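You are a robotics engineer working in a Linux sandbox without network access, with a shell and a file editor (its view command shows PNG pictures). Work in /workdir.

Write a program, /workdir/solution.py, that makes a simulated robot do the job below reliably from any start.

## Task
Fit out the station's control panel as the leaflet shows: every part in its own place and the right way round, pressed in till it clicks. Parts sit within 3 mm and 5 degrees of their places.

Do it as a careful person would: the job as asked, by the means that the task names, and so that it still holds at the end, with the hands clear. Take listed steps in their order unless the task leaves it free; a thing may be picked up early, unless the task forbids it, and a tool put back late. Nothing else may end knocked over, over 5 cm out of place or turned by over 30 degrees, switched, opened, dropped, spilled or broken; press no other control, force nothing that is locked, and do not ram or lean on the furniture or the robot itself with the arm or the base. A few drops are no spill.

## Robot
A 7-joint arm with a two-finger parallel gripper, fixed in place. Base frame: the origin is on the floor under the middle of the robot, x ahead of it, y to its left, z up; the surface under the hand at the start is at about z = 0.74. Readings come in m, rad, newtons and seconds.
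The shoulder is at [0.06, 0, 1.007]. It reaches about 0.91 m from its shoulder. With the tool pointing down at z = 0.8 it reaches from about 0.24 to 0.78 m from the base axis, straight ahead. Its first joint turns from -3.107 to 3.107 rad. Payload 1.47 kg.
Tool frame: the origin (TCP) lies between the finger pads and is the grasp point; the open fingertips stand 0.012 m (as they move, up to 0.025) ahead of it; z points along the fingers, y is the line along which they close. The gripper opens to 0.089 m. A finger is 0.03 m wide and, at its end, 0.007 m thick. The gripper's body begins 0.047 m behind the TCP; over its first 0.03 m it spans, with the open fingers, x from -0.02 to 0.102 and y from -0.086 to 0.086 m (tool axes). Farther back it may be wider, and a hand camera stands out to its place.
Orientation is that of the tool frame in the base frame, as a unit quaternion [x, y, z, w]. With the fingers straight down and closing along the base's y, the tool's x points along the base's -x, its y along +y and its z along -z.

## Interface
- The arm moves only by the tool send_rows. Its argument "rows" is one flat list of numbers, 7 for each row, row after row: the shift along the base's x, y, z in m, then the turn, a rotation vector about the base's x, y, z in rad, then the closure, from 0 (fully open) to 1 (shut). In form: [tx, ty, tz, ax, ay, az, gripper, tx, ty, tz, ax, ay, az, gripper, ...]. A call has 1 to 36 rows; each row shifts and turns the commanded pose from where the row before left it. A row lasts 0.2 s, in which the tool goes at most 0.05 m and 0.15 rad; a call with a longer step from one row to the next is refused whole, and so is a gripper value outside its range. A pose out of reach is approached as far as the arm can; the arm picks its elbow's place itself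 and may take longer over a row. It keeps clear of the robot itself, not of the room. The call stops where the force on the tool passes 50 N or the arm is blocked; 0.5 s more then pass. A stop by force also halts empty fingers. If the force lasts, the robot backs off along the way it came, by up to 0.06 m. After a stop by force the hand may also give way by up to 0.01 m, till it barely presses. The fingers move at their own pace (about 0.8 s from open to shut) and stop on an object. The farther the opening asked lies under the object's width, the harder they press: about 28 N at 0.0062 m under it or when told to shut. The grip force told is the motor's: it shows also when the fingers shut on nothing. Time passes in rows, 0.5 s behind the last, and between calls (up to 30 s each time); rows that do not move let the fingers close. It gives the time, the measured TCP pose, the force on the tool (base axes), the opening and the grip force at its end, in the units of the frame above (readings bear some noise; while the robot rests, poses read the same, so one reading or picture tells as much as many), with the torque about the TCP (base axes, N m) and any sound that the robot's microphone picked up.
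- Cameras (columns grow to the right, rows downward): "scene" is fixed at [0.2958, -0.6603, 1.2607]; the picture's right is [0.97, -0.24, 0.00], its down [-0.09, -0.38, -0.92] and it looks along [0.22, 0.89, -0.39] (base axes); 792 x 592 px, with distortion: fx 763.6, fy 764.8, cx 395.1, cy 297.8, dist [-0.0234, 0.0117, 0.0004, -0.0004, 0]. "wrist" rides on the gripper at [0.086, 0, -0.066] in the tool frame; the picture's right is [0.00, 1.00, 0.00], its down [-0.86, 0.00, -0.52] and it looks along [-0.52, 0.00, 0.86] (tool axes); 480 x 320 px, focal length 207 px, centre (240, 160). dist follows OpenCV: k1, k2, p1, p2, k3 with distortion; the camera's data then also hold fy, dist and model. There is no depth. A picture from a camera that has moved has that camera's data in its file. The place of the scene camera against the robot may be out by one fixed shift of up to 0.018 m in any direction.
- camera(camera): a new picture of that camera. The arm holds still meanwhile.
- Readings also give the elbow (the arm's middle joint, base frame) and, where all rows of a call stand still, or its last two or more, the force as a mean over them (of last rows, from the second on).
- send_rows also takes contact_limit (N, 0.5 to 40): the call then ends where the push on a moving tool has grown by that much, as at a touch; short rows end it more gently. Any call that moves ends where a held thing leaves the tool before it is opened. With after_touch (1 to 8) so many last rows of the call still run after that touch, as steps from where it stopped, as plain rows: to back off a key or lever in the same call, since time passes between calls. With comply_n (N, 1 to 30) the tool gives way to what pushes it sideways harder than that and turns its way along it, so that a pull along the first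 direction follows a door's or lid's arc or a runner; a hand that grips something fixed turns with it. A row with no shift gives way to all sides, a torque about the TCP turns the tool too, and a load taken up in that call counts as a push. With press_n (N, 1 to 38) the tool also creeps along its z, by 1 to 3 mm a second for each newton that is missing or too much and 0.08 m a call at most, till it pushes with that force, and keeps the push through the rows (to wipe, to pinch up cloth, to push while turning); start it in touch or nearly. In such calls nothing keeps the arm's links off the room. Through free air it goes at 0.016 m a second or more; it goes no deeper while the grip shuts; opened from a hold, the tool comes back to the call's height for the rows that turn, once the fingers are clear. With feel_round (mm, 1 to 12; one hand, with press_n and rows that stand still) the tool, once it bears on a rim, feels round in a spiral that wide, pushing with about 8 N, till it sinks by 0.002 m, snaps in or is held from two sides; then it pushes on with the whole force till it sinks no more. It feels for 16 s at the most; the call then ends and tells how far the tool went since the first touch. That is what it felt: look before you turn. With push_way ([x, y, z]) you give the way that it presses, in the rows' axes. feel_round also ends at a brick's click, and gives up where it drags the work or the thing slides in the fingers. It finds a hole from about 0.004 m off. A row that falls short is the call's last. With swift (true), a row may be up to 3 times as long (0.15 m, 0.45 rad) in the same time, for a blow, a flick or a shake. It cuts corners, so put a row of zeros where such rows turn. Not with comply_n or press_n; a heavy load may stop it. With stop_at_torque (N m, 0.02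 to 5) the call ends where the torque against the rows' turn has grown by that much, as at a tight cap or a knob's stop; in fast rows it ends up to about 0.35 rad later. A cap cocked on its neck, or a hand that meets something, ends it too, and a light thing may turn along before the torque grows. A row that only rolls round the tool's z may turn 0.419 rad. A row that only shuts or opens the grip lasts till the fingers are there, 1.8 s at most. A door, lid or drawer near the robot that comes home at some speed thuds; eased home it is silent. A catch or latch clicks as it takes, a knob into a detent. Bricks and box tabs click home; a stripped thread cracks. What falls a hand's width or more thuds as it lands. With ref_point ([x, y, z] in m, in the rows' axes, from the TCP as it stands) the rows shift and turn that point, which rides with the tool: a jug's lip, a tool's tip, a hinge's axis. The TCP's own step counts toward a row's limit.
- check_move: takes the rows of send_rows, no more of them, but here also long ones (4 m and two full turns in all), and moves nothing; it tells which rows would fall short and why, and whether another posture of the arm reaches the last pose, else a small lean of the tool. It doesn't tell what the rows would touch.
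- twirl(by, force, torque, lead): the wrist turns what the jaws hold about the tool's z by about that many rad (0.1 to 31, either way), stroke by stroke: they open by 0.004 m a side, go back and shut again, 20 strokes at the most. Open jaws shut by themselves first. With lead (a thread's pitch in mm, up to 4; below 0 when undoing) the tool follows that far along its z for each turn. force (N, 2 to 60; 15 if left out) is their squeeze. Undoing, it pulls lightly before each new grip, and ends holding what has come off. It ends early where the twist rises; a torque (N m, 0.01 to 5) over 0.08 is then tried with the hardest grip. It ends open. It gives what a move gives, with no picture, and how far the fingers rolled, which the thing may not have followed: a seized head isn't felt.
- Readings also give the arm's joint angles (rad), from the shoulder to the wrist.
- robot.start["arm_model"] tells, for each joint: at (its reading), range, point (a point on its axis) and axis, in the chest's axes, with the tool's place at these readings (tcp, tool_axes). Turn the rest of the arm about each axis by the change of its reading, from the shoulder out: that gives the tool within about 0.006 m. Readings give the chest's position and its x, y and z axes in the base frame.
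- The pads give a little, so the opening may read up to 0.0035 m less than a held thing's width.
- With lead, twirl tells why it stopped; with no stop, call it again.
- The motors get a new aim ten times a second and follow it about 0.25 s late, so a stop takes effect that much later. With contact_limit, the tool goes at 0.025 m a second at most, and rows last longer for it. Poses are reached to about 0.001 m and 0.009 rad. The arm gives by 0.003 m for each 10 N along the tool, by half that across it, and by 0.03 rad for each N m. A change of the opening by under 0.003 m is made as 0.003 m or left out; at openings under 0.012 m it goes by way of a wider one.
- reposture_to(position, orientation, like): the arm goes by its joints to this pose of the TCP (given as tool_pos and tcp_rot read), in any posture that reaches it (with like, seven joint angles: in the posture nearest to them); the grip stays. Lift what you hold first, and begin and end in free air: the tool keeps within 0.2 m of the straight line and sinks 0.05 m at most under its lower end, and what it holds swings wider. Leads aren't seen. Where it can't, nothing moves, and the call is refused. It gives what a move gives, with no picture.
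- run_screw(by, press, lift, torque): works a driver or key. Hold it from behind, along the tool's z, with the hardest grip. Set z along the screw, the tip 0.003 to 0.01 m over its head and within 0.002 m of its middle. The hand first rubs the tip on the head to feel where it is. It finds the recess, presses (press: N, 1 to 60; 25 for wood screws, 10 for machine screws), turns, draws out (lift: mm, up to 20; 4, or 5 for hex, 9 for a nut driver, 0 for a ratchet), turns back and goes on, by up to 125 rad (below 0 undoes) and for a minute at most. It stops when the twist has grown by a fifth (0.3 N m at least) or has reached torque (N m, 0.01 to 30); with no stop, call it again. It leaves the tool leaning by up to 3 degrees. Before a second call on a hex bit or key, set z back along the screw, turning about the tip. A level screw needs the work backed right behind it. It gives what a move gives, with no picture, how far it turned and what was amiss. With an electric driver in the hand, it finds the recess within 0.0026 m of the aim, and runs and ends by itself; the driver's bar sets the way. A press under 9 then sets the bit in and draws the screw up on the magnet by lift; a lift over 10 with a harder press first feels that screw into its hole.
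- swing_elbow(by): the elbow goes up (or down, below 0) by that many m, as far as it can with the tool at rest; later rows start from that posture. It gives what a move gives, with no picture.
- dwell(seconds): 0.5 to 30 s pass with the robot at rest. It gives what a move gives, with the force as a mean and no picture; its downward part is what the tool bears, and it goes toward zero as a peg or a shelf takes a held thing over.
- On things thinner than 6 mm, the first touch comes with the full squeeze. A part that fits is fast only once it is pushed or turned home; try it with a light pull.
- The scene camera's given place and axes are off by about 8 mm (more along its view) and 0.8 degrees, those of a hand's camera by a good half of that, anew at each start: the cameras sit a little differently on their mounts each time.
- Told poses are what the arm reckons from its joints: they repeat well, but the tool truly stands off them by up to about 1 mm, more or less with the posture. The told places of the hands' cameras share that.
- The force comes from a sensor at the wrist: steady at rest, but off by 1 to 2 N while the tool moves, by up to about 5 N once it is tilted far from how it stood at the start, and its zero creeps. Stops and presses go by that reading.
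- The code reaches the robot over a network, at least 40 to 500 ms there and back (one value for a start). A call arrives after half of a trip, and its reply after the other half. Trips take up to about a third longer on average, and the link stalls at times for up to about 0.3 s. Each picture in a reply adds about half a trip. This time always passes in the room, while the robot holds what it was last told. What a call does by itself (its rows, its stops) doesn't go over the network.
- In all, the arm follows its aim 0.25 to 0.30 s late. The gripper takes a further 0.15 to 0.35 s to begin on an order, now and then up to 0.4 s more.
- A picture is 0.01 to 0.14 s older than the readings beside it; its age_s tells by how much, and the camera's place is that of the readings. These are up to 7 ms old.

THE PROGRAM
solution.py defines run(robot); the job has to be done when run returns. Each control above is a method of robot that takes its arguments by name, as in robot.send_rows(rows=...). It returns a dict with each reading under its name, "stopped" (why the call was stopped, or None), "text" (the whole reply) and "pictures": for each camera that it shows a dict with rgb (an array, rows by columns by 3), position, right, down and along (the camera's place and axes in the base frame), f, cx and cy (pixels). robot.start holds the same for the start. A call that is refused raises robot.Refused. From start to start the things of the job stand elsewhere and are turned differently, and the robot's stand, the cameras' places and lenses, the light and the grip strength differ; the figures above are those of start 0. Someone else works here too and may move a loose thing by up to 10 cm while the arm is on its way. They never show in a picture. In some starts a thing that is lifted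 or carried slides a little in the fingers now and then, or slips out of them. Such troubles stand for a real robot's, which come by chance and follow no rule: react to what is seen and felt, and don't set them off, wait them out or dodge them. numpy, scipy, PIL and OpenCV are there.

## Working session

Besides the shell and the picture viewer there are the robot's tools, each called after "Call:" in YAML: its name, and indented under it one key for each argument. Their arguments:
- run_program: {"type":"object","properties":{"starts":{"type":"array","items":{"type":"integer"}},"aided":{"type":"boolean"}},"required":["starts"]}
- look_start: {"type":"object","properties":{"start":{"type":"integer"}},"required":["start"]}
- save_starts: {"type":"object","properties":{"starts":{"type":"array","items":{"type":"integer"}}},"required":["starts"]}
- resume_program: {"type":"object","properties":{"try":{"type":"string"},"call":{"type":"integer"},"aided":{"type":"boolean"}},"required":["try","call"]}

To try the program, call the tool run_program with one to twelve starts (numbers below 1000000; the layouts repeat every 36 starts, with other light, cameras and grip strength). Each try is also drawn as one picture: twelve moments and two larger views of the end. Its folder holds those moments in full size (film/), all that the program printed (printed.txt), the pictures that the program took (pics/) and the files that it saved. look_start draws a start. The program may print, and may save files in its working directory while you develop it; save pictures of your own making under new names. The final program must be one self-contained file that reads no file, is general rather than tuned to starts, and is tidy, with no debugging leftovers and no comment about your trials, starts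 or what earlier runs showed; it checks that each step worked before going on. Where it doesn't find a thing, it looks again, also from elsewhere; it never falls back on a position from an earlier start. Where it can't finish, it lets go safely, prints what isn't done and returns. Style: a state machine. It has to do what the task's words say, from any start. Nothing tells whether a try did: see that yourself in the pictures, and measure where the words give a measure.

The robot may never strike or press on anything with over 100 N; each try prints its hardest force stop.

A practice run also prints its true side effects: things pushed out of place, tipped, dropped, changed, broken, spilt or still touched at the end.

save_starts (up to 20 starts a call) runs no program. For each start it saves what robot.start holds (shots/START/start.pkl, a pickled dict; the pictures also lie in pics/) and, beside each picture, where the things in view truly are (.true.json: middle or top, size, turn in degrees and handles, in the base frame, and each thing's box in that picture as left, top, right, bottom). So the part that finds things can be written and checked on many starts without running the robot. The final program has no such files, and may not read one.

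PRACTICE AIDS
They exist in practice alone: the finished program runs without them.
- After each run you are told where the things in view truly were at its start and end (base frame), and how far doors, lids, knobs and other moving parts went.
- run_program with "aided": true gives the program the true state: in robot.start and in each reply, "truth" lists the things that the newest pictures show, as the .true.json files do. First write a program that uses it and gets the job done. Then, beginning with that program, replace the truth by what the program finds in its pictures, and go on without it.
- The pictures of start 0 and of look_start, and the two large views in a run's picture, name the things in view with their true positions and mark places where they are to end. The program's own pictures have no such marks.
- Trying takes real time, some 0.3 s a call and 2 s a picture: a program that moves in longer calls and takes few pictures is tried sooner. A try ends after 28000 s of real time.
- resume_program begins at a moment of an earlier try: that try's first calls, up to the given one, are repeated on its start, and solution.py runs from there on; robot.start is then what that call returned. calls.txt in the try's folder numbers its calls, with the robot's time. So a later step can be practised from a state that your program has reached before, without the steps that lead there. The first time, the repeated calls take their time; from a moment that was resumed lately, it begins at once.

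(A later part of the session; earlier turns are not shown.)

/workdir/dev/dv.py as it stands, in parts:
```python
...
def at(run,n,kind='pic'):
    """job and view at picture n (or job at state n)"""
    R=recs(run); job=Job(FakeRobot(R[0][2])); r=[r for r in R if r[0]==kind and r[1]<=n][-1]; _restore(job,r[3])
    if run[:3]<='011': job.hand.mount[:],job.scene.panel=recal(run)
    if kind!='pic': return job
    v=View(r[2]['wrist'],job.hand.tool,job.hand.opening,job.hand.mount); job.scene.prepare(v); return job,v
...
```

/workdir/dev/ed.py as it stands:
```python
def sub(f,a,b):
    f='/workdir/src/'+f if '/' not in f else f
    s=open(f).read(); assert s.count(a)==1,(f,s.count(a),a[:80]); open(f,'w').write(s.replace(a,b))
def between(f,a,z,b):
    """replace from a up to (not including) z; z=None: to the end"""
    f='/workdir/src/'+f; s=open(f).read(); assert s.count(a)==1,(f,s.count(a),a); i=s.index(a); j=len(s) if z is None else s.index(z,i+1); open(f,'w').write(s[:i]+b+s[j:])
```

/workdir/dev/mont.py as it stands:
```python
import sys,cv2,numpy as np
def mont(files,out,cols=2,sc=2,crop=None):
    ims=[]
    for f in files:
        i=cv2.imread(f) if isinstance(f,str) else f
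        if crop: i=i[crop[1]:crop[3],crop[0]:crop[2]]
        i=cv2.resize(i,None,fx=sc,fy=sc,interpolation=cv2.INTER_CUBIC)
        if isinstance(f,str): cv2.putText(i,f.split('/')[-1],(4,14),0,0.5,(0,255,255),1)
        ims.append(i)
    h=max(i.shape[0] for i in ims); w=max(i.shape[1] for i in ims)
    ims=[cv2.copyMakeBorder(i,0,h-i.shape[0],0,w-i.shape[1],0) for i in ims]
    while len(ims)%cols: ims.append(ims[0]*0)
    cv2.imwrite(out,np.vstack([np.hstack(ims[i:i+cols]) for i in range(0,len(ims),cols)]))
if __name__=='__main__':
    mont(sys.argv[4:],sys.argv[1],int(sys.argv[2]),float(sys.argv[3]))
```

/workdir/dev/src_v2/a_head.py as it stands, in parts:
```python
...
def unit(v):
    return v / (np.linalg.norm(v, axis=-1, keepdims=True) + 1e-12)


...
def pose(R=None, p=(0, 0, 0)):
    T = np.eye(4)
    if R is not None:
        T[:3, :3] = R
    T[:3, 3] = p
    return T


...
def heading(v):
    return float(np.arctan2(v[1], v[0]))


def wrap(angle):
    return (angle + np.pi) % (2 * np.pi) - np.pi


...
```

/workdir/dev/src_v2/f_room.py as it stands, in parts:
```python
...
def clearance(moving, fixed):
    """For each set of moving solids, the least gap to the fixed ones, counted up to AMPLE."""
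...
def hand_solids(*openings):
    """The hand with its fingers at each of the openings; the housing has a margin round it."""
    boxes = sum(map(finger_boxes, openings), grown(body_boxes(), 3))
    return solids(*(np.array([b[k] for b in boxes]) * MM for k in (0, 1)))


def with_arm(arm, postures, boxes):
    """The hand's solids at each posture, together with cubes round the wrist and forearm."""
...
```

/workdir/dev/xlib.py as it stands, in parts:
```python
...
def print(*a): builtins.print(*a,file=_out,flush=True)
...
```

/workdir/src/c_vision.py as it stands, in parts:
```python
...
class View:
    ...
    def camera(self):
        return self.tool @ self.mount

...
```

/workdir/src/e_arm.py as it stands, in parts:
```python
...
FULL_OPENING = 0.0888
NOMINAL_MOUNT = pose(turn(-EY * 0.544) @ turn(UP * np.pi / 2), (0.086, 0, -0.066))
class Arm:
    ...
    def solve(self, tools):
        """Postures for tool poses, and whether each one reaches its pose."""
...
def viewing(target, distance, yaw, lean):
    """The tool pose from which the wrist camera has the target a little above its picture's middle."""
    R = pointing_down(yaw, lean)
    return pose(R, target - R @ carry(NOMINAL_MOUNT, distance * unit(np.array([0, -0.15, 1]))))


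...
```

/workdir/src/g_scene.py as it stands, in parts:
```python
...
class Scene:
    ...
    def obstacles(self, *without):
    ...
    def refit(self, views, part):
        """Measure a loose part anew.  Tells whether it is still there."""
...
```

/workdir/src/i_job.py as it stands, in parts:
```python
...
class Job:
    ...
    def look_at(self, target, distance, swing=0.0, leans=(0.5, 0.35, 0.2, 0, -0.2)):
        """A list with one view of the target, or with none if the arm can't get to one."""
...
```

```bash
cd /workdir; grep -n -A12 "^def viewing" src/*.py; grep -n -A6 "^def pointing_down" src/*.py; cat > dev/t98.py <<'E'
from dv import *
run='053_start165'
for n in 389,402,451,464,477:
    job,v=at(run,n); s=job.scene; card=s.card; T=card.pose
    d=unit(v.camera[:3,3]-card.middle); facing=heading(T[:3,1])-heading(card.middle-job.arm.shoulder)
    print(n,'middle',card.middle,'r %.2f'%np.linalg.norm((card.middle-job.arm.shoulder)[:2]),'facing %.2f'%(d@T[:3,1]),'swing %.2f'%wrap(facing))
    for sw in facing,facing+np.pi:
      for extra in 0,0.6,-0.6:
        leans=(-0.6,-0.35,-0.15,0.1,0.8,1.0,1.2)
        tools=[viewing(card.middle,0.2,heading(card.middle-job.arm.shoulder)+sw+extra,l) for l in leans]
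        q,ok=job.arm.solve(tools); room=clearance(with_arm(job.arm,q,hand_solids(FULL_OPENING)),s.obstacles())
        print('   %.2f'%wrap(sw+extra),ok*1,(room>0.015)*1,np.round([unit((t@NOMINAL_MOUNT)[:3,3]-card.middle)@T[:3,1] for t in tools],2))
E
python dev/t98.py
```

```text
src/e_arm.py:68:def viewing(target, distance, yaw, lean):
src/e_arm.py-69-    """The tool pose from which the wrist camera has the target a little above its picture's middle."""
src/e_arm.py-70-    R = pointing_down(yaw, lean)
src/e_arm.py-71-    return pose(R, target - R @ carry(NOMINAL_MOUNT, distance * unit(np.array([0, -0.15, 1]))))
src/e_arm.py-72-
src/e_arm.py-73-
src/e_arm.py-74-class Fault(Exception):
src/e_arm.py-75-    """A move did not end where it should."""
src/e_arm.py-76-
src/e_arm.py-77-
src/e_arm.py-78-class Hand:
src/e_arm.py-79-    """Moves the tool and takes pictures.  aim is the commanded pose, averaged from the scattering readings."""
src/e_arm.py-80-
src/e_arm.py:63:def pointing_down(yaw, lean=0.0):
src/e_arm.py-64-    """Tool axes with x at this heading; a lean above zero raises the camera's side."""
src/e_arm.py-65-    return turn(UP * yaw) @ np.diag([1.0, -1, -1]) @ turn(EY * lean)
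src/e_arm.py-66-
src/e_arm.py-67-
src/e_arm.py-68-def viewing(target, distance, yaw, lean):
src/e_arm.py-69-    """The tool pose from which the wrist camera has the target a little above its picture's middle."""
389 middle [0.6921 0.226  0.752 ] r 0.67 facing -0.29 swing -2.96
   -2.96 [0 0 0 0 0 0 0] [1 1 1 1 1 1 1] [ 0.84  0.68  0.52  0.29 -0.39 -0.57 -0.72]
   -2.36 [1 1 1 1 0 0 0] [1 1 1 1 1 1 1] [ 0.69  0.56  0.43  0.24 -0.33 -0.47 -0.59]
   2.72 [0 1 0 0 0 0 0] [1 1 1 1 1 1 1] [ 0.69  0.56  0.43  0.24 -0.33 -0.47 -0.59]
   0.18 [0 0 0 1 0 0 0] [1 1 1 1 1 1 0] [-0.84 -0.68 -0.52 -0.29  0.39  0.57  0.72]
   0.78 [0 0 1 1 1 1 1] [1 1 1 1 1 1 0] [-0.69 -0.56 -0.43 -0.24  0.33  0.47  0.59]
   -0.42 [0 0 1 1 1 0 0] [1 1 1 1 1 1 0] [-0.69 -0.56 -0.43 -0.24  0.33  0.47  0.59]
402 middle [0.6921 0.226  0.756 ] r 0.67 facing 0.29 swing -0.08
   -0.08 [0 0 0 1 0 0 0] [1 1 1 1 1 1 1] [ 0.84  0.68  0.52  0.29 -0.39 -0.57 -0.72]
   0.52 [0 0 1 1 1 1 0] [1 1 1 1 1 1 0] [ 0.69  0.56  0.43  0.24 -0.33 -0.47 -0.59]
   -0.68 [0 0 1 1 1 1 0] [1 1 1 1 1 0 0] [ 0.69  0.56  0.43  0.24 -0.33 -0.47 -0.59]
   3.06 [0 0 0 0 0 0 0] [1 1 1 1 1 1 1] [-0.84 -0.68 -0.52 -0.29  0.39  0.57  0.72]
   -2.62 [1 1 1 0 0 0 0] [1 1 1 1 1 1 1] [-0.69 -0.56 -0.43 -0.24  0.33  0.47  0.59]
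   2.46 [1 1 1 1 0 0 0] [1 1 1 1 1 1 1] [-0.69 -0.56 -0.43 -0.24  0.33  0.47  0.59]
451 middle [0.2121 0.586  0.756 ] r 0.61 facing -0.52 swing 3.13
   3.13 [0 0 0 0 0 0 0] [1 1 1 1 1 1 1] [ 0.84  0.68  0.52  0.29 -0.39 -0.57 -0.72]
   -2.55 [1 1 1 1 0 0 0] [1 1 1 1 1 1 1] [ 0.69  0.56  0.43  0.24 -0.33 -0.47 -0.59]
   2.53 [1 1 1 1 0 0 0] [1 1 1 1 1 0 0] [ 0.69  0.56  0.43  0.24 -0.33 -0.47 -0.59]
   -0.01 [0 0 1 1 0 0 0] [1 1 1 1 1 1 1] [-0.84 -0.68 -0.52 -0.29  0.39  0.57  0.72]
   0.59 [0 1 1 1 1 1 0] [1 1 1 1 0 0 0] [-0.69 -0.56 -0.43 -0.24  0.33  0.47  0.59]
   -0.61 [0 1 1 1 1 1 0] [1 1 1 1 1 1 1] [-0.69 -0.56 -0.43 -0.24  0.33  0.47  0.59]
464 middle [0.2121 0.61   0.752 ] r 0.63 facing -0.52 swing 3.12
   3.12 [0 0 0 0 0 0 0] [1 1 1 1 1 1 1] [ 0.84  0.68  0.52  0.29 -0.39 -0.57 -0.72]
   -2.56 [1 1 1 1 0 0 0] [1 1 1 1 1 1 1] [ 0.69  0.56  0.43  0.24 -0.33 -0.47 -0.59]
   2.52 [1 1 1 1 0 0 0] [1 1 1 1 1 0 0] [ 0.69  0.56  0.43  0.24 -0.33 -0.47 -0.59]
   -0.02 [0 0 1 1 0 0 0] [1 1 1 1 1 0 0] [-0.84 -0.68 -0.52 -0.29  0.39  0.57  0.72]
   0.58 [0 0 1 1 1 1 0] [1 1 1 1 1 0 0] [-0.69 -0.56 -0.43 -0.24  0.33  0.47  0.59]
   -0.62 [0 0 1 1 1 1 0] [1 0 1 1 1 1 1] [-0.69 -0.56 -0.43 -0.24  0.33  0.47  0.59]
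477 middle [0.1881 0.61   0.756 ] r 0.62 facing -0.52 swing 3.09
   3.09 [0 0 0 0 0 0 0] [1 1 1 1 1 1 1] [ 0.84  0.68  0.52  0.29 -0.39 -0.57 -0.72]
   -2.60 [1 1 1 1 0 0 0] [1 1 1 1 1 1 1] [ 0.69  0.56  0.43  0.24 -0.33 -0.47 -0.59]
   2.49 [1 1 1 1 0 0 0] [1 1 1 1 1 0 0] [ 0.69  0.56  0.43  0.24 -0.33 -0.47 -0.59]
   -0.05 [0 0 1 1 0 0 0] [1 1 1 1 1 1 1] [-0.84 -0.68 -0.52 -0.29  0.39  0.57  0.72]
   0.55 [0 0 1 1 1 1 0] [1 1 1 1 1 0 0] [-0.69 -0.56 -0.43 -0.24  0.33  0.47  0.59]
   -0.65 [0 0 1 1 1 1 0] [1 1 1 1 1 1 1] [-0.69 -0.56 -0.43 -0.24  0.33  0.47  0.59]
```

```bash
cd /workdir; python - <<'E'
import sys; sys.path.insert(0,'dev')
from ed import sub,between
between('i_job.py',"        card = self.scene.card\n        facing","        if views:\n            self.scene.refit(views, card)",'''        card, views = self.scene.card, []
        facing = heading(card.pose[:3, 1]) - heading(card.middle - self.arm.shoulder)
        for aside, face in itertools.product((0, 0.6, -0.6), (facing, facing + np.pi)):
            if len(views) < 2:
                views += self.look_at(card.middle, 0.2, face + aside, (-0.35, -0.15))
''')
E
sed -n '/def read_card/,/def recover/p' src/i_job.py; python dev/mkres.py 050_start165 367 10 11 369 371 375 >/dev/null
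```

```text
    def read_card(self):
        """Look at the faces of a card that is out of its holder, to tell its top end by the print."""
        card, views = self.scene.card, []
        facing = heading(card.pose[:3, 1]) - heading(card.middle - self.arm.shoulder)
        for aside, face in itertools.product((0, 0.6, -0.6), (facing, facing + np.pi)):
            if len(views) < 2:
                views += self.look_at(card.middle, 0.2, face + aside, (-0.35, -0.15))
        if views:
            self.scene.refit(views, card)
        return self.choose

    def recover(self):
```

Call:
resume_program:
  try: "050_start165"
  call: 367

```text
start 165: the program ran to its end; ended at 1071 s after 131 calls; force stops 0; side effects: none; picture: runs/054_start165/film.png
truly, at the start (base frame, m): power module middle [0.11, 0.473, 0.761], turned -152.0 degrees; processor module middle [0.197, 0.392, 0.761], turned -58.0 degrees; input module middle [0.27, 0.528, 0.754], turned 52.0 degrees; output module middle [0.164, 0.591, 0.754], turned 35.0 degrees; analogue module middle [0.052, 0.664, 0.754], turned 147.0 degrees; end module middle [0.215, 0.308, 0.752], turned -176.0 degrees; orange terminal block middle [0.549, -0.002, 0.748], turned -101.0 degrees; green terminal block middle [0.504, 0.166, 0.748], turned 123.0 degrees; red terminal block middle [0.74, 0.277, 0.748], turned -156.0 degrees; blue terminal block middle [0.565, 0.324, 0.748], turned 143.0 degrees; memory card middle [0.35, 0.209, 0.76], turned -45.0 degrees; plug-in relay middle [0.283, 0.26, 0.751], turned -152.0 degrees; plug-in relay middle [0.326, 0.183, 0.751], turned -169.0 degrees; plug-in relay middle [0.536, 0.257, 0.751], turned -39.0 degrees; plug-in relay middle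 [0.62, 0.111, 0.751], turned 117.0 degrees; purple fuse carrier middle [0.601, 0.184, 0.747], turned -55.0 degrees
truly, at the end (base frame, m): power module middle [0.364, 0.481, 0.796], turned -45.0 degrees; processor module middle [0.395, 0.45, 0.799], turned -45.0 degrees; input module middle [0.421, 0.423, 0.796], turned -45.0 degrees; output module middle [0.442, 0.402, 0.796], turned -45.0 degrees; analogue module middle [0.463, 0.381, 0.796], turned -45.0 degrees; end module middle [0.483, 0.361, 0.784], turned -45.0 degrees; orange terminal block middle [0.367, 0.484, 0.834], turned -45.0 degrees; green terminal block middle [0.424, 0.427, 0.834], turned -45.0 degrees; red terminal block middle [0.446, 0.406, 0.834], turned -45.0 degrees; blue terminal block middle [0.467, 0.385, 0.834], turned -45.0 degrees; memory card middle [0.399, 0.453, 0.837], turned 135.0 degrees; plug-in relay middle [0.283, 0.26, 0.751], turned -152.0 degrees; plug-in relay middle [0.326, 0.183, 0.751], turned -169.0 degrees; plug-in relay middle [0.536, 0.257, 0.751], turned -39.0 degrees; plug-in relay middle [0.62, 0.111, 0.751], turned 117.0 degrees; purple fuse carrier middle [0.601, 0.184, 0.747], turned -55.0 degrees
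```

```bash
cd /workdir; grep -v "ways" runs/054_start165/out.txt | cut -c1-150 | grep -v -e travel -e "flat? " -e width -e "down " -e "seat " -e "grip " | head -90
```

```text
#367 search t=0 real=1
    refit relay 2 flat [0.002 0.001] [1 0 0] 2.43 0.80
    refit relay 4 flat [0.001 0.001] [1 0 0] 2.68 0.84
    holder [0.35 0.209 0.74] 0.60 [1.719 0.002] [2.185 0]
    askew? 0.53 0.73 [0.838 -0.31 -0.448]
    perched? memory card [0.353 0.206 0.758] [0.354 0.209 0.763] [-0.876 0.265 -0.402] 2.89 0.73 True
    ink [0 0]
#378 read_card t=811 real=14
    refit memory card perched [0.002 0.104] [-1 -0 -0] 2.96 0.81
    ink [119.191 74.808]
#382 choose t=824 real=21
#382 inspect t=824 real=23
    move memory card perched [-1 -0 -0] [-1 -0 -0] 1.37
    refit memory card perched [0.001 0.064] [-1 -0 -0] 2.94 0.82
    ink [0 0]
#384 take t=829 real=26
    placed [0.304 -0.035 0.156] True [-0.2 0 1.2]
#393 read_card t=849 real=41
    refit memory card flat [0.001 0.048] [-1 -0 -0] 2.89 0.86
    ink [24.519 76.923]
#397 choose t=858 real=46
#397 inspect t=858 real=47
    move memory card flat [1 0 0] [0 0 1] 2.14
    refit memory card flat [0.001 0.039] [1 0 0] 2.68 0.94
    ink [0 0]
#399 take t=866 real=51
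    FAULT Fault('stopped in row 3: the held thing left the tool; the commanded pose is now the measured one')
#402 recover t=873 real=54
#404 search t=876 real=56
    refit purple fuse carrier flat [0.001 0.013] [1 0 0] 2.19 0.85
    refit yellow fuse carrier flat [0.001 0.029] [1 0 0] 2.33 0.80
    holder [0.351 0.207 0.74] 0.44 [0.672 0.001] [-2.836 -0.001]
    ink [0 0]
#410 read_card t=889 real=65
    refit memory card flat [0.001 0.022] [1 0 0] 2.91 0.87
    ink [75.713 26.579]
#414 choose t=900 real=71
#414 inspect t=900 real=71
    move memory card flat [1 0 0] [0 0 1] 2.14
    refit memory card flat [0.001 0.024] [1 0 0] 2.80 0.95
    ink [0 0]
#416 take t=904 real=73
    placed [0.304 0.205 -0.419] True [0.2 0.4 1]
#425 read_card t=922 real=86
    refit memory card flat [0.001 0.077] [0 0 1] 2.85 0.77
    ink [56.131 17.611]
#430 choose t=933 real=93
#430 inspect t=933 real=93
    move memory card flat [0 0 1] plug 3.14
    refit memory card flat [0 0.073] [0 0 1] 2.82 0.96
    ink [0 0]
#433 take t=938 real=95
    FAULT Fault('stopped in row 3: the held thing left the tool; the commanded pose is now the measured one')
#436 recover t=944 real=99
#438 search t=947 real=101
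    refit purple fuse carrier flat [0 0.011] [1 0 0] 2.15 0.85
    refit yellow fuse carrier flat [0 0.002] [1 0 0] 2.39 0.85
    holder [0.351 0.208 0.741] 0.47 [0.904 0.001] [-2.921 -0.001]
    ink [11.606 130.776]
#444 read_card t=960 real=109
    refit memory card flat [0.001 0.001] [0 1 0] 2.92 0.88
    ink [108.735 11.978]
#448 choose t=971 real=114
#448 inspect t=971 real=115
    move memory card flat [0 1 0] [0 1 0] 0.60
    refit memory card flat [0.001 0.004] [0 1 0] 2.93 0.89
    ink [47.785 9.378]
#450 take t=974 real=117
    dip [0.041 -0.074 -4.575] stopped in row 11: the force on the tool changed by as much as was asked; the commanded pose now lies on the row's line,
    placed [0.219 0.096 -0.343] True [-0.2 0.3 0.8]
#460 read_card t=996 real=131
    refit memory card flat [0.002 0.001] [0 1 0] 2.90 0.84
    ink [109.409 23.18]
#464 choose t=1006 real=137
#464 inspect t=1006 real=138
    move memory card flat [0 1 0] [0 0 1] -0.22
    refit memory card flat [0 0.005] [0 1 0] 2.83 0.97
    ink [54.126 5.549]
#466 take t=1012 real=141
    dip [-0.144 0.004 -4.505] None [0.4 0.1 0.4]
    NO LOW ROUTE
    placed [-0.008 0.282 -0.215] False [0.2 -0.1 2.9]
#478 read_card t=1037 real=159
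    refit memory card flat [0.001 0.004] [0 0 1] 2.88 0.80
    ink [75.325 12.777]
#482 choose t=1045 real=164
#482 inspect t=1045 real=164
    move memory card flat [0 0 1] plug 3.14
    refit memory card flat [0.001 0.028] [0 0 1] 2.74 0.97
    ink [0 0]
```

```bash
cd /workdir; python dev/build.py final; cp solution.py dev/final_v7.py; awk 'length>120' solution.py; diff dev/final_v6.py solution.py; python -m pyflakes solution.py 2>&1 | head
```

```text
747c747
<     band = np.array([[(x, 0, z) for x in np.arange(-8, 8.1, 0.5)] for z in np.arange(4, 11, 0.5)]) * MM
---
>     band = np.array([[(x, 0, z) for x in np.arange(-8, 8.1, 0.5)] for z in np.arange(5, 10.1, 0.5)]) * MM
749,753c749,756
<     for view, k in itertools.product(views, range(2)):
<         points = carry(T, shape.middle + band * (1, -1)[k])
<         if abs(unit(points[0, 0] - view.camera[:3, 3]) @ T[:3, 1]) > 0.4:
<             shade = sample(view.image, view.project(points)[0])[..., 0]
<             inks[k] += np.percentile(shade, 75) - np.percentile(shade, 10)
---
>     for view in views:
>         facing = unit(view.camera[:3, 3] - carry(T, shape.middle)) @ T[:3, 1]
>         if abs(facing) > 0.4:
>             seen_at = fit_edges([view], shape, T, ANYHOW, (4, 2.5, 1.5))[0]
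>             face = shape.middle + np.sign(facing) * EY * shape.size / 2
>             for k, end in enumerate((band, -band)):
>                 shade = sample(view.image, view.project(carry(seen_at, face + end))[0])[..., 0]
>                 inks[k] += np.percentile(shade, 75) - np.percentile(shade, 10)
1373c1376,1377
<             if convincing(min(judge(near, shape, T)[0], judge(near, self.card.shape, card)[0]), share):
---
>             match = min(judge(near, shape, T)[0], judge(near, self.card.shape, card)[0])
>             if convincing(match, share) and (known is None or not self.card_is_askew(near, T, card)):
1378a1383,1389
>     def card_is_askew(self, views, holder, card):
>         """Whether the card has fallen back crookedly on its holder, instead of standing in it at this pose."""
>         shape, blockers = self.card.shape, self.things() + [(self.holder_shape, holder)]
>         straight = fit_part(views, shape, card, blockers, ON_BENCH)
>         free = tumble(views, shape, carry(card, shape.middle), blockers, lambda T: True)
>         return free.share > straight.share and abs(free.pose[2, 2]) < np.cos(0.2)
> 
1872c1883
<         return self.choose
---
>         return self.read_card if part is self.scene.card and not early else self.choose
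1945c1956
<         again = part.misses % 2 or part is self.scene.card
---
>         again = part.misses % (len(TRIAL_SHIFTS) if part is self.scene.card else 2)
2005,2006c2016,2017
<         """Look at a fallen card's faces, to tell its top end by the print."""
<         card = self.scene.card
---
>         """Look at the faces of a card that is out of its holder, to tell its top end by the print."""
>         card, views = self.scene.card, []
2008,2009c2019,2021
<         views = [view for swing in (facing, facing + np.pi)
<                  for view in self.look_at(card.middle, 0.2, swing, (-0.35, -0.15, 0.1))]
---
>         for aside, face in itertools.product((0, 0.6, -0.6), (facing, facing + np.pi)):
>             if len(views) < 2:
>                 views += self.look_at(card.middle, 0.2, face + aside, (-0.35, -0.15))
python3.13: No module named pyflakes
```

Call:
run_program:
  starts: [174,175,176,177,178,179,180,181,182,183,184,185]

```text
start 174: the program ran to its end; ended at 1394 s after 643 calls; force stops 0; side effects: none; picture: runs/055_start174/film.png
truly, at the start (base frame, m): power module middle [0.162, 0.429, 0.761], turned 162.0 degrees; processor module middle [0.198, 0.531, 0.761], turned 86.0 degrees; input module middle [0.124, 0.6, 0.754], turned 9.0 degrees; output module middle [0.066, 0.614, 0.754], turned -81.0 degrees; analogue module middle [0.092, 0.502, 0.754], turned -28.0 degrees; end module middle [0.37, 0.572, 0.752], turned 59.0 degrees; orange terminal block middle [0.321, 0.244, 0.748], turned 116.0 degrees; green terminal block middle [0.821, 0.154, 0.748], turned -113.0 degrees; red terminal block middle [0.632, 0.29, 0.748], turned -90.0 degrees; blue terminal block middle [0.712, 0.104, 0.748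], turned -66.0 degrees; memory card middle [0.421, 0.209, 0.76], turned -45.0 degrees; plug-in relay middle [0.289, 0.302, 0.751], turned 55.0 degrees; plug-in relay middle [0.779, 0.319, 0.751], turned 63.0 degrees; plug-in relay middle [0.654, 0.227, 0.751], turned 90.0 degrees; plug-in relay middle [0.497, 0.16, 0.751], turned 55.0 degrees; purple fuse carrier middle [0.783, 0.07, 0.747], turned -29.0 degrees
truly, at the end (base frame, m): power module middle [0.434, 0.481, 0.796], turned -45.0 degrees; processor module middle [0.465, 0.45, 0.799], turned -45.0 degrees; input module middle [0.492, 0.424, 0.797], turned -45.0 degrees; output module middle [0.513, 0.402, 0.797], turned -45.0 degrees; analogue module middle [0.534, 0.381, 0.796], turned -45.0 degrees; end module middle [0.554, 0.361, 0.784], turned -45.0 degrees; orange terminal block middle [0.438, 0.484, 0.834], turned -45.0 degrees; green terminal block middle [0.496, 0.427, 0.834], turned -45.0 degrees; red terminal block middle [0.516, 0.405, 0.834], turned -45.0 degrees; blue terminal block middle [0.538, 0.384, 0.834], turned -45.0 degrees; memory card middle [0.469, 0.453, 0.837], turned -45.0 degrees; plug-in relay middle [0.367, 0.409, 0.792], turned -45.0 degrees; plug-in relay middle [0.337, 0.439, 0.792], turned -45.0 degrees; plug-in relay middle [0.397, 0.38, 0.792], turned -45.0 degrees; plug-in relay middle [0.426, 0.35, 0.792], turned -45.0 degrees; purple fuse carrier middle [0.463, 0.313, 0.781], turned -45.0 degrees
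The panel is fitted out.

start 175: the program ran to its end; ended at 1311 s after 608 calls; force stops 0; side effects: none; picture: runs/055_start175/film.png
truly, at the start (base frame, m): power module middle [0.527, 0.193, 0.761], turned -125.0 degrees; processor module middle [0.566, 0.298, 0.761], turned 156.0 degrees; input module middle [0.327, 0.302, 0.754], turned -135.0 degrees; output module middle [0.357, 0.02, 0.754], turned -163.0 degrees; analogue module middle [0.326, 0.12, 0.754], turned -117.0 degrees; end module middle [0.463, 0.377, 0.752], turned -37.0 degrees; orange terminal block middle [0.299, -0.174, 0.748], turned -87.0 degrees; green terminal block middle [0.702, -0.178, 0.748], turned 0.0 degrees; red terminal block middle [0.64, -0.346, 0.748], turned 69.0 degrees; blue terminal block middle [0.37, -0.294, 0.748], turned 98.0 degrees; memory card middle [0.345, -0.1, 0.76], turned -90.0 degrees; plug-in relay middle [0.424, -0.404, 0.751], turned 175.0 degrees; plug-in relay middle [0.367, -0.152, 0.751], turned 18.0 degrees; plug-in relay middle [0.526, -0.315, 0.751], turned 42.0 degrees; plug-in relay middle [0.484, -0.201, 0.751], turned -33.0 degrees; purple fuse carrier middle [0.41, -0.474, 0.747], turned -113.0 degrees
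truly, at the end (base frame, m): power module middle [0.547, 0.083, 0.796], turned -90.0 degrees; processor module middle [0.547, 0.039, 0.799], turned -90.0 degrees; input module middle [0.547, 0.002, 0.797], turned -90.0 degrees; output module middle [0.547, -0.028, 0.796], turned -90.0 degrees; analogue module middle [0.547, -0.058, 0.796], turned -90.0 degrees; end module middle [0.547, -0.086, 0.784], turned -90.0 degrees; orange terminal block middle [0.552, 0.083, 0.834], turned -90.0 degrees; green terminal block middle [0.552, 0.002, 0.834], turned -90.0 degrees; red terminal block middle [0.552, -0.028, 0.834], turned -90.0 degrees; blue terminal block middle [0.552, -0.058, 0.834], turned -90.0 degrees; memory card middle [0.552, 0.039, 0.837], turned -90.0 degrees; plug-in relay middle [0.449, 0.122, 0.792], turned -90.0 degrees; plug-in relay middle [0.449, -0.004, 0.792], turned -90.0 degrees; plug-in relay middle [0.449, 0.08, 0.792], turned -90.0 degrees; plug-in relay middle [0.449, 0.038, 0.792], turned -90.0 degrees; purple fuse carrier middle [0.449, -0.056, 0.781], turned -90.0 degrees
The panel is fitted out.

start 176: the program ran to its end; ended at 1366 s after 643 calls; force stops 0; side effects: none; picture: runs/055_start176/film.png
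truly, at the start (base frame, m): power module middle [0.189, 0.597, 0.761], turned -27.0 degrees; processor module middle [0.358, 0.369, 0.761], turned -58.0 degrees; input module middle [0.306, 0.784, 0.754], turned -60.0 degrees; output module middle [0.319, 0.631, 0.754], turned -97.0 degrees; analogue module middle [0.23, 0.504, 0.754], turned -84.0 degrees; end module middle [0.381, 0.692, 0.752], turned 29.0 degrees; orange terminal block middle [0.741, 0.044, 0.748], turned 6.0 degrees; green terminal block middle [0.529, 0.229, 0.748], turned -179.0 degrees; red terminal block middle [0.782, 0.14, 0.748], turned 42.0 degrees; blue terminal block middle [0.347, 0.284, 0.748], turned -61.0 degrees; memory card middle [0.421, 0.279, 0.76], turned -45.0 degrees; plug-in relay middle [0.713, 0.299, 0.751], turned -27.0 degrees; plug-in relay middle [0.575, 0.27, 0.751], turned 144.0 degrees; plug-in relay middle [0.653, 0.173, 0.751], turned 129.0 degrees; plug-in relay middle [0.63, 0.035, 0.751], turned -126.0 degrees; purple fuse carrier middle [0.635, 0.327, 0.747], turned -73.0 degrees
truly, at the end (base frame, m): power module middle [0.434, 0.551, 0.796], turned -45.0 degrees; processor module middle [0.465, 0.52, 0.799], turned -45.0 degrees; input module middle [0.492, 0.494, 0.796], turned -45.0 degrees; output module middle [0.513, 0.473, 0.797], turned -45.0 degrees; analogue module middle [0.534, 0.452, 0.796], turned -45.0 degrees; end module middle [0.554, 0.432, 0.784], turned -45.0 degrees; orange terminal block middle [0.438, 0.555, 0.834], turned -45.0 degrees; green terminal block middle [0.495, 0.498, 0.834], turned -45.0 degrees; red terminal block middle [0.516, 0.477, 0.834], turned -45.0 degrees; blue terminal block middle [0.538, 0.455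, 0.834], turned -45.0 degrees; memory card middle [0.469, 0.524, 0.837], turned -45.0 degrees; plug-in relay middle [0.366, 0.481, 0.793], turned -45.0 degrees; plug-in relay middle [0.337, 0.51, 0.792], turned -45.0 degrees; plug-in relay middle [0.426, 0.421, 0.792], turned -45.0 degrees; plug-in relay middle [0.397, 0.45, 0.792], turned -45.0 degrees; purple fuse carrier middle [0.463, 0.384, 0.781], turned -45.0 degrees
The panel is fitted out.

start 177: the program ran to its end; ended at 1496 s after 651 calls; force stops 0; side effects: none; picture: runs/055_start177/film.png
truly, at the start (base frame, m): power module middle [0.609, 0.295, 0.761], turned -97.0 degrees; processor module middle [0.282, 0.388, 0.761], turned 166.0 degrees; input module middle [0.418, 0.327, 0.754], turned -100.0 degrees; output module middle [0.463, 0.483, 0.754], turned 83.0 degrees; analogue module middle [0.322, 0.188, 0.754], turned 93.0 degrees; end module middle [0.493, 0.371, 0.752], turned 31.0 degrees; orange terminal block middle [0.479, -0.137, 0.748], turned -52.0 degrees; green terminal block middle [0.547, -0.156, 0.748], turned 110.0 degrees; red terminal block middle [0.435, -0.309, 0.748], turned -2.0 degrees; blue terminal block middle [0.527, -0.3, 0.748], turned -49.0 degrees; memory card middle [0.345, -0.05, 0.76], turned -90.0 degrees; plug-in relay middle [0.374, 0.006, 0.751], turned 90.0 degrees; plug-in relay middle [0.362, 0.064, 0.751], turned 168.0 degrees; plug-in relay middle [0.67, -0.272, 0.751], turned -4.0 degrees; plug-in relay middle [0.364, -0.241, 0.751], turned -88.0 degrees; purple fuse carrier middle [0.32, -0.338, 0.747], turned -174.0 degrees
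truly, at the end (base frame, m): power module middle [0.547, 0.133, 0.796], turned -90.0 degrees; processor module middle [0.547, 0.089, 0.799], turned -90.0 degrees; input module middle [0.547, 0.052, 0.796], turned -90.0 degrees; output module middle [0.547, 0.022, 0.796], turned -90.0 degrees; analogue module middle [0.547, -0.008, 0.796], turned -90.0 degrees; end module middle [0.547, -0.036, 0.784], turned -90.0 degrees; orange terminal block middle [0.552, 0.133, 0.834], turned -90.0 degrees; green terminal block middle [0.552, 0.052, 0.834], turned -90.0 degrees; red terminal block middle [0.552, 0.022, 0.834], turned -90.0 degrees; blue terminal block middle [0.552, -0.008, 0.834], turned -90.0 degrees; memory card middle [0.552, 0.089, 0.837], turned -90.0 degrees; plug-in relay middle [0.449, 0.172, 0.792], turned -90.0 degrees; plug-in relay middle [0.449, 0.088, 0.792], turned -90.0 degrees; plug-in relay middle [0.449, 0.046, 0.792], turned -90.0 degrees; plug-in relay middle [0.449, 0.13, 0.792], turned -90.0 degrees; purple fuse carrier middle [0.449, -0.006, 0.781], turned -90.0 degrees
The panel is fitted out.

start 178: the program ran to its end; ended at 1468 s after 654 calls; force stops 0; side effects: none; picture: runs/055_start178/film.png
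truly, at the start (base frame, m): power module middle [0.144, 0.692, 0.761], turned 38.0 degrees; processor module middle [0.212, 0.592, 0.761], turned -27.0 degrees; input module middle [0.278, 0.695, 0.754], turned 29.0 degrees; output module middle [0.392, 0.665, 0.754], turned 75.0 degrees; analogue module middle [0.095, 0.606, 0.754], turned -60.0 degrees; end module middle [0.278, 0.472, 0.752], turned -149.0 degrees; orange terminal block middle [0.492, 0.226, 0.748], turned -158.0 degrees; green terminal block middle [0.592, 0.07, 0.748], turned -90.0 degrees; red terminal block middle [0.383, 0.32, 0.748], turned -169.0 degrees; blue terminal block middle [0.64, 0.282, 0.748], turned -38.0 degrees; memory card middle [0.421, 0.279, 0.76], turned -45.0 degrees; plug-in relay middle [0.317, 0.356, 0.751], turned 133.0 degrees; plug-in relay middle [0.737, -0.011, 0.751], turned 115.0 degrees; plug-in relay middle [0.36, 0.26, 0.751], turned 91.0 degrees; plug-in relay middle [0.707, 0.111, 0.751], turned 132.0 degrees; purple fuse carrier middle [0.698, 0.325, 0.747], turned -2.0 degrees
truly, at the end (base frame, m): power module middle [0.434, 0.552, 0.797], turned -45.0 degrees; processor module middle [0.465, 0.52, 0.799], turned -45.0 degrees; input module middle [0.492, 0.494, 0.797], turned -45.0 degrees; output module middle [0.513, 0.473, 0.796], turned -45.0 degrees; analogue module middle [0.534, 0.452, 0.796], turned -45.0 degrees; end module middle [0.554, 0.432, 0.784], turned -45.0 degrees; orange terminal block middle [0.438, 0.555, 0.834], turned -45.0 degrees; green terminal block middle [0.495, 0.498, 0.834], turned -45.0 degrees; red terminal block middle [0.516, 0.477, 0.834], turned -45.0 degrees; blue terminal block middle [0.538, 0.455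, 0.834], turned -45.0 degrees; memory card middle [0.469, 0.524, 0.837], turned -45.0 degrees; plug-in relay middle [0.367, 0.48, 0.793], turned -45.0 degrees; plug-in relay middle [0.397, 0.45, 0.792], turned -45.0 degrees; plug-in relay middle [0.337, 0.51, 0.792], turned -45.0 degrees; plug-in relay middle [0.426, 0.421, 0.792], turned -45.0 degrees; purple fuse carrier middle [0.463, 0.384, 0.781], turned -45.0 degrees
The panel is fitted out.

start 179: the program ran to its end; ended at 1372 s after 642 calls; force stops 0; side effects: none; picture: runs/055_start179/film.png
truly, at the start (base frame, m): power module middle [0.21, 0.294, 0.761], turned 129.0 degrees; processor module middle [0.245, 0.668, 0.761], turned 146.0 degrees; input module middle [0.174, 0.487, 0.754], turned 53.0 degrees; output module middle [0.317, 0.468, 0.754], turned -81.0 degrees; analogue module middle [0.353, 0.233, 0.754], turned -11.0 degrees; end module middle [0.273, 0.553, 0.752], turned 147.0 degrees; orange terminal block middle [0.621, 0.091, 0.748], turned -84.0 degrees; green terminal block middle [0.681, -0.078, 0.748], turned -33.0 degrees; red terminal block middle [0.574, 0.152, 0.748], turned -38.0 degrees; blue terminal block middle [0.535, 0.046, 0.748], turned -179.0 degrees; memory card middle [0.421, 0.138, 0.76], turned -45.0 degrees; plug-in relay middle [0.447, 0.161, 0.752], turned 71.0 degrees; plug-in relay middle [0.775, -0.093, 0.751], turned 122.0 degrees; plug-in relay middle [0.464, 0.062, 0.751], turned 7.0 degrees; plug-in relay middle [0.679, 0.055, 0.751], turned 133.0 degrees; purple fuse carrier middle [0.743, 0.111, 0.747], turned -15.0 degrees
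truly, at the end (base frame, m): power module middle [0.434, 0.41, 0.796], turned -45.0 degrees; processor module middle [0.465, 0.379, 0.799], turned -45.0 degrees; input module middle [0.491, 0.353, 0.796], turned -45.0 degrees; output module middle [0.513, 0.332, 0.796], turned -45.0 degrees; analogue module middle [0.534, 0.31, 0.796], turned -45.0 degrees; end module middle [0.554, 0.291, 0.783], turned -45.0 degrees; orange terminal block middle [0.438, 0.414, 0.834], turned -45.0 degrees; green terminal block middle [0.495, 0.356, 0.834], turned -45.0 degrees; red terminal block middle [0.516, 0.335, 0.834], turned -44.0 degrees; blue terminal block middle [0.538, 0.314, 0.834], turned -45.0 degrees; memory card middle [0.469, 0.383, 0.837], turned -45.0 degrees; plug-in relay middle [0.337, 0.368, 0.792], turned -45.0 degrees; plug-in relay middle [0.426, 0.279, 0.792], turned -45.0 degrees; plug-in relay middle [0.367, 0.339, 0.792], turned -45.0 degrees; plug-in relay middle [0.397, 0.309, 0.792], turned -45.0 degrees; purple fuse carrier middle [0.463, 0.243, 0.781], turned -44.0 degrees
The panel is fitted out.

start 180: the program ran to its end; ended at 1301 s after 615 calls; force stops 0; side effects: none; picture: runs/055_start180/film.png
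truly, at the start (base frame, m): power module middle [0.377, 0.52, 0.761], turned 92.0 degrees; processor module middle [0.146, 0.579, 0.761], turned 25.0 degrees; input module middle [0.307, 0.68, 0.754], turned 144.0 degrees; output module middle [0.195, 0.381, 0.754], turned -105.0 degrees; analogue module middle [0.297, 0.26, 0.754], turned -47.0 degrees; end module middle [0.259, 0.487, 0.752], turned 105.0 degrees; orange terminal block middle [0.507, 0.122, 0.748], turned -124.0 degrees; green terminal block middle [0.711, -0.037, 0.748], turned 98.0 degrees; red terminal block middle [0.673, 0.151, 0.748], turned -92.0 degrees; blue terminal block middle [0.468, 0.084, 0.748], turned 8.0 degrees; memory card middle [0.421, 0.138, 0.76], turned -45.0 degrees; plug-in relay middle [0.374, 0.199, 0.751], turned 166.0 degrees; plug-in relay middle [0.488, -0.004, 0.751], turned -73.0 degrees; plug-in relay middle [0.648, 0.004, 0.751], turned -76.0 degrees; plug-in relay middle [0.443, 0.17, 0.751], turned 128.0 degrees; purple fuse carrier middle [0.563, 0.166, 0.747], turned -177.0 degrees
truly, at the end (base frame, m): power module middle [0.434, 0.41, 0.796], turned -45.0 degrees; processor module middle [0.465, 0.379, 0.799], turned -45.0 degrees; input module middle [0.492, 0.353, 0.796], turned -45.0 degrees; output module middle [0.513, 0.332, 0.796], turned -45.0 degrees; analogue module middle [0.534, 0.31, 0.797], turned -45.0 degrees; end module middle [0.554, 0.29, 0.783], turned -45.0 degrees; orange terminal block middle [0.438, 0.414, 0.834], turned -45.0 degrees; green terminal block middle [0.495, 0.356, 0.834], turned -45.0 degrees; red terminal block middle [0.516, 0.335, 0.834], turned -45.0 degrees; blue terminal block middle [0.538, 0.314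, 0.834], turned -45.0 degrees; memory card middle [0.469, 0.383, 0.837], turned -45.0 degrees; plug-in relay middle [0.337, 0.368, 0.792], turned -45.0 degrees; plug-in relay middle [0.426, 0.279, 0.792], turned -45.0 degrees; plug-in relay middle [0.367, 0.339, 0.792], turned -45.0 degrees; plug-in relay middle [0.397, 0.309, 0.792], turned -45.0 degrees; purple fuse carrier middle [0.463, 0.242, 0.781], turned -45.0 degrees
The panel is fitted out.

start 181: the program ran to its end; ended at 1801 s after 722 calls; force stops 0; side effects: none; picture: runs/055_start181/film.png
truly, at the start (base frame, m): power module middle [0.195, 0.407, 0.761], turned 118.0 degrees; processor module middle [0.264, 0.6, 0.761], turned 152.0 degrees; input module middle [0.189, 0.547, 0.754], turned 31.0 degrees; output module middle [0.228, 0.79, 0.754], turned 86.0 degrees; analogue module middle [0.116, 0.472, 0.754], turned 52.0 degrees; end module middle [0.15, 0.672, 0.752], turned -23.0 degrees; orange terminal block middle [0.282, 0.3, 0.748], turned 156.0 degrees; green terminal block middle [0.804, 0.274, 0.748], turned -164.0 degrees; red terminal block middle [0.631, 0.29, 0.748], turned -156.0 degrees; blue terminal block middle [0.601, 0.2, 0.748], turned -151.0 degrees; memory card middle [0.385, 0.244, 0.76], turned -45.0 degrees; plug-in relay middle [0.579, 0.129, 0.751], turned -89.0 degrees; plug-in relay middle [0.533, 0.175, 0.751], turned 150.0 degrees; plug-in relay middle [0.559, 0.245, 0.751], turned -50.0 degrees; plug-in relay middle [0.694, 0.11, 0.751], turned -131.0 degrees; purple fuse carrier middle [0.79, 0.354, 0.747], turned 123.0 degrees
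truly, at the end (base frame, m): power module middle [0.399, 0.516, 0.796], turned -45.0 degrees; processor module middle [0.43, 0.485, 0.799], turned -45.0 degrees; input module middle [0.456, 0.459, 0.797], turned -45.0 degrees; output module middle [0.477, 0.438, 0.796], turned -45.0 degrees; analogue module middle [0.499, 0.416, 0.797], turned -45.0 degrees; end module middle [0.518, 0.397, 0.784], turned -45.0 degrees; orange terminal block middle [0.402, 0.52, 0.834], turned -45.0 degrees; green terminal block middle [0.46, 0.462, 0.834], turned -45.0 degrees; red terminal block middle [0.481, 0.441, 0.834], turned -45.0 degrees; blue terminal block middle [0.502, 0.42, 0.834], turned -45.0 degrees; memory card middle [0.434, 0.489, 0.837], turned -45.0 degrees; plug-in relay middle [0.361, 0.415, 0.792], turned -45.0 degrees; plug-in relay middle [0.302, 0.474, 0.792], turned -45.0 degrees; plug-in relay middle [0.332, 0.445, 0.792], turned -45.0 degrees; plug-in relay middle [0.391, 0.385, 0.792], turned -45.0 degrees; purple fuse carrier middle [0.428, 0.348, 0.781], turned -45.0 degrees
The panel is fitted out.

start 182: the program ran to its end; ended at 1348 s after 628 calls; force stops 0; side effects: none; picture: runs/055_start182/film.png
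truly, at the start (base frame, m): power module middle [0.267, 0.765, 0.761], turned -31.0 degrees; processor module middle [0.171, 0.706, 0.761], turned -29.0 degrees; input module middle [0.123, 0.469, 0.754], turned -126.0 degrees; output module middle [0.225, 0.526, 0.754], turned -5.0 degrees; analogue module middle [0.302, 0.626, 0.754], turned 159.0 degrees; end module middle [0.253, 0.341, 0.752], turned -7.0 degrees; orange terminal block middle [0.632, 0.281, 0.748], turned 9.0 degrees; green terminal block middle [0.692, 0.368, 0.748], turned 47.0 degrees; red terminal block middle [0.562, 0.154, 0.748], turned 122.0 degrees; blue terminal block middle [0.495, 0.164, 0.748], turned -20.0 degrees; memory card middle [0.385, 0.244, 0.76], turned -45.0 degrees; plug-in relay middle [0.596, 0.348, 0.751], turned -147.0 degrees; plug-in relay middle [0.524, 0.247, 0.751], turned -54.0 degrees; plug-in relay middle [0.735, 0.13, 0.751], turned -151.0 degrees; plug-in relay middle [0.648, 0.163, 0.751], turned 103.0 degrees; purple fuse carrier middle [0.798, 0.376, 0.747], turned 176.0 degrees
truly, at the end (base frame, m): power module middle [0.399, 0.516, 0.797], turned -45.0 degrees; processor module middle [0.43, 0.485, 0.799], turned -45.0 degrees; input module middle [0.456, 0.459, 0.797], turned -45.0 degrees; output module middle [0.477, 0.437, 0.796], turned -45.0 degrees; analogue module middle [0.499, 0.416, 0.796], turned -45.0 degrees; end module middle [0.518, 0.397, 0.784], turned -45.0 degrees; orange terminal block middle [0.403, 0.52, 0.834], turned -45.0 degrees; green terminal block middle [0.46, 0.463, 0.834], turned -45.0 degrees; red terminal block middle [0.481, 0.441, 0.834], turned -45.0 degrees; blue terminal block middle [0.502, 0.42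, 0.834], turned -45.0 degrees; memory card middle [0.434, 0.489, 0.837], turned -45.0 degrees; plug-in relay middle [0.391, 0.385, 0.792], turned -45.0 degrees; plug-in relay middle [0.361, 0.415, 0.792], turned -45.0 degrees; plug-in relay middle [0.302, 0.474, 0.792], turned -45.0 degrees; plug-in relay middle [0.332, 0.445, 0.792], turned -45.0 degrees; purple fuse carrier middle [0.428, 0.348, 0.781], turned -45.0 degrees
The panel is fitted out.

start 183: the program ran to its end; ended at 1326 s after 641 calls; force stops 0; side effects: none; picture: runs/055_start183/film.png
truly, at the start (base frame, m): power module middle [0.346, 0.278, 0.761], turned 179.0 degrees; processor module middle [0.342, 0.02, 0.761], turned -77.0 degrees; input module middle [0.533, 0.263, 0.754], turned -19.0 degrees; output module middle [0.318, -0.116, 0.754], turned 100.0 degrees; analogue module middle [0.348, 0.156, 0.754], turned 9.0 degrees; end module middle [0.576, 0.158, 0.752], turned -170.0 degrees; orange terminal block middle [0.366, -0.513, 0.748], turned 71.0 degrees; green terminal block middle [0.45, -0.283, 0.748], turned -135.0 degrees; red terminal block middle [0.331, -0.407, 0.748], turned -146.0 degrees; blue terminal block middle [0.624, -0.317, 0.748], turned -45.0 degrees; memory card middle [0.345, -0.2, 0.76], turned -90.0 degrees; plug-in relay middle [0.612, -0.483, 0.751], turned 121.0 degrees; plug-in relay middle [0.396, -0.371, 0.751], turned 176.0 degrees; plug-in relay middle [0.304, -0.219, 0.751], turned 173.0 degrees; plug-in relay middle [0.668, -0.252, 0.751], turned -178.0 degrees; purple fuse carrier middle [0.348, -0.297, 0.747], turned -12.0 degrees
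truly, at the end (base frame, m): power module middle [0.547, -0.017, 0.797], turned -90.0 degrees; processor module middle [0.547, -0.061, 0.799], turned -90.0 degrees; input module middle [0.547, -0.098, 0.796], turned -90.0 degrees; output module middle [0.547, -0.128, 0.796], turned -90.0 degrees; analogue module middle [0.547, -0.158, 0.796], turned -90.0 degrees; end module middle [0.547, -0.186, 0.784], turned -90.0 degrees; orange terminal block middle [0.552, -0.017, 0.834], turned -90.0 degrees; green terminal block middle [0.552, -0.098, 0.834], turned -90.0 degrees; red terminal block middle [0.552, -0.128, 0.834], turned -90.0 degrees; blue terminal block middle [0.552, -0.158, 0.834], turned -90.0 degrees; memory card middle [0.552, -0.061, 0.837], turned -90.0 degrees; plug-in relay middle [0.449, -0.02, 0.792], turned -90.0 degrees; plug-in relay middle [0.449, 0.022, 0.792], turned -90.0 degrees; plug-in relay middle [0.449, -0.104, 0.792], turned -90.0 degrees; plug-in relay middle [0.449, -0.062, 0.792], turned -90.0 degrees; purple fuse carrier middle [0.449, -0.156, 0.781], turned -90.0 degrees
The panel is fitted out.

start 184: the program ran to its end; ended at 1633 s after 716 calls; force stops 0; side effects: none; picture: runs/055_start184/film.png
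truly, at the start (base frame, m): power module middle [0.21, 0.382, 0.761], turned -137.0 degrees; processor module middle [0.082, 0.643, 0.761], turned 45.0 degrees; input module middle [0.513, 0.552, 0.754], turned 53.0 degrees; output module middle [0.138, 0.495, 0.754], turned -153.0 degrees; analogue module middle [0.299, 0.284, 0.754], turned -130.0 degrees; end module middle [0.232, 0.635, 0.752], turned -36.0 degrees; orange terminal block middle [0.587, 0.262, 0.748], turned -40.0 degrees; green terminal block middle [0.77, 0.251, 0.748], turned -42.0 degrees; red terminal block middle [0.435, 0.164, 0.748], turned -157.0 degrees; blue terminal block middle [0.647, 0.121, 0.748], turned 127.0 degrees; memory card middle [0.385, 0.244, 0.76], turned -45.0 degrees; plug-in relay middle [0.551, 0.141, 0.751], turned 42.0 degrees; plug-in relay middle [0.731, 0.282, 0.751], turned -155.0 degrees; plug-in relay middle [0.471, 0.223, 0.751], turned -155.0 degrees; plug-in relay middle [0.647, 0.196, 0.751], turned 46.0 degrees; purple fuse carrier middle [0.348, 0.327, 0.747], turned 36.0 degrees
truly, at the end (base frame, m): power module middle [0.399, 0.516, 0.796], turned -45.0 degrees; processor module middle [0.43, 0.485, 0.799], turned -45.0 degrees; input module middle [0.456, 0.459, 0.796], turned -45.0 degrees; output module middle [0.477, 0.438, 0.796], turned -45.0 degrees; analogue module middle [0.499, 0.416, 0.796], turned -45.0 degrees; end module middle [0.518, 0.396, 0.784], turned -45.0 degrees; orange terminal block middle [0.402, 0.52, 0.834], turned -45.0 degrees; green terminal block middle [0.46, 0.462, 0.834], turned -45.0 degrees; red terminal block middle [0.481, 0.441, 0.834], turned -45.0 degrees; blue terminal block middle [0.502,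 0.42, 0.834], turned -45.0 degrees; memory card middle [0.434, 0.489, 0.837], turned -45.0 degrees; plug-in relay middle [0.302, 0.474, 0.792], turned -45.0 degrees; plug-in relay middle [0.332, 0.445, 0.792], turned -45.0 degrees; plug-in relay middle [0.391, 0.385, 0.792], turned -45.0 degrees; plug-in relay middle [0.361, 0.415, 0.792], turned -45.0 degrees; purple fuse carrier middle [0.428, 0.348, 0.781], turned -45.0 degrees
The panel is fitted out.

start 185: the program ran to its end; ended at 1535 s after 655 calls; force stops 0; side effects: none; picture: runs/055_start185/film.png
truly, at the start (base frame, m): power module middle [0.042, 0.713, 0.761], turned -100.0 degrees; processor module middle [0.056, 0.551, 0.761], turned 57.0 degrees; input module middle [0.214, 0.727, 0.754], turned 168.0 degrees; output module middle [0.105, 0.628, 0.754], turned 149.0 degrees; analogue module middle [0.271, 0.64, 0.754], turned -107.0 degrees; end module middle [0.158, 0.526, 0.752], turned -152.0 degrees; orange terminal block middle [0.242, 0.428, 0.748], turned -57.0 degrees; green terminal block middle [0.282, 0.38, 0.748], turned 134.0 degrees; red terminal block middle [0.608, 0.247, 0.748], turned 69.0 degrees; blue terminal block middle [0.491, 0.23, 0.748], turned 66.0 degrees; memory card middle [0.35, 0.279, 0.76], turned -45.0 degrees; plug-in relay middle [0.744, 0.309, 0.751], turned 100.0 degrees; plug-in relay middle [0.575, 0.174, 0.751], turned -146.0 degrees; plug-in relay middle [0.46, 0.098, 0.751], turned 95.0 degrees; plug-in relay middle [0.716, 0.099, 0.751], turned -118.0 degrees; purple fuse carrier middle [0.716, 0.432, 0.747], turned -92.0 degrees
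truly, at the end (base frame, m): power module middle [0.364, 0.551, 0.796], turned -45.0 degrees; processor module middle [0.395, 0.521, 0.799], turned -45.0 degrees; input module middle [0.421, 0.494, 0.797], turned -45.0 degrees; output module middle [0.442, 0.473, 0.797], turned -45.0 degrees; analogue module middle [0.463, 0.452, 0.796], turned -45.0 degrees; end module middle [0.483, 0.432, 0.783], turned -45.0 degrees; orange terminal block middle [0.367, 0.555, 0.834], turned -45.0 degrees; green terminal block middle [0.424, 0.498, 0.834], turned -45.0 degrees; red terminal block middle [0.445, 0.476, 0.834], turned -45.0 degrees; blue terminal block middle [0.467, 0.455, 0.834], turned -45.0 degrees; memory card middle [0.398, 0.525, 0.837], turned -45.0 degrees; plug-in relay middle [0.326, 0.45, 0.792], turned -45.0 degrees; plug-in relay middle [0.267, 0.51, 0.792], turned -45.0 degrees; plug-in relay middle [0.356, 0.421, 0.792], turned -45.0 degrees; plug-in relay middle [0.296, 0.48, 0.792], turned -45.0 degrees; purple fuse carrier middle [0.392, 0.384, 0.781], turned -45.0 degrees
The panel is fitted out.
```

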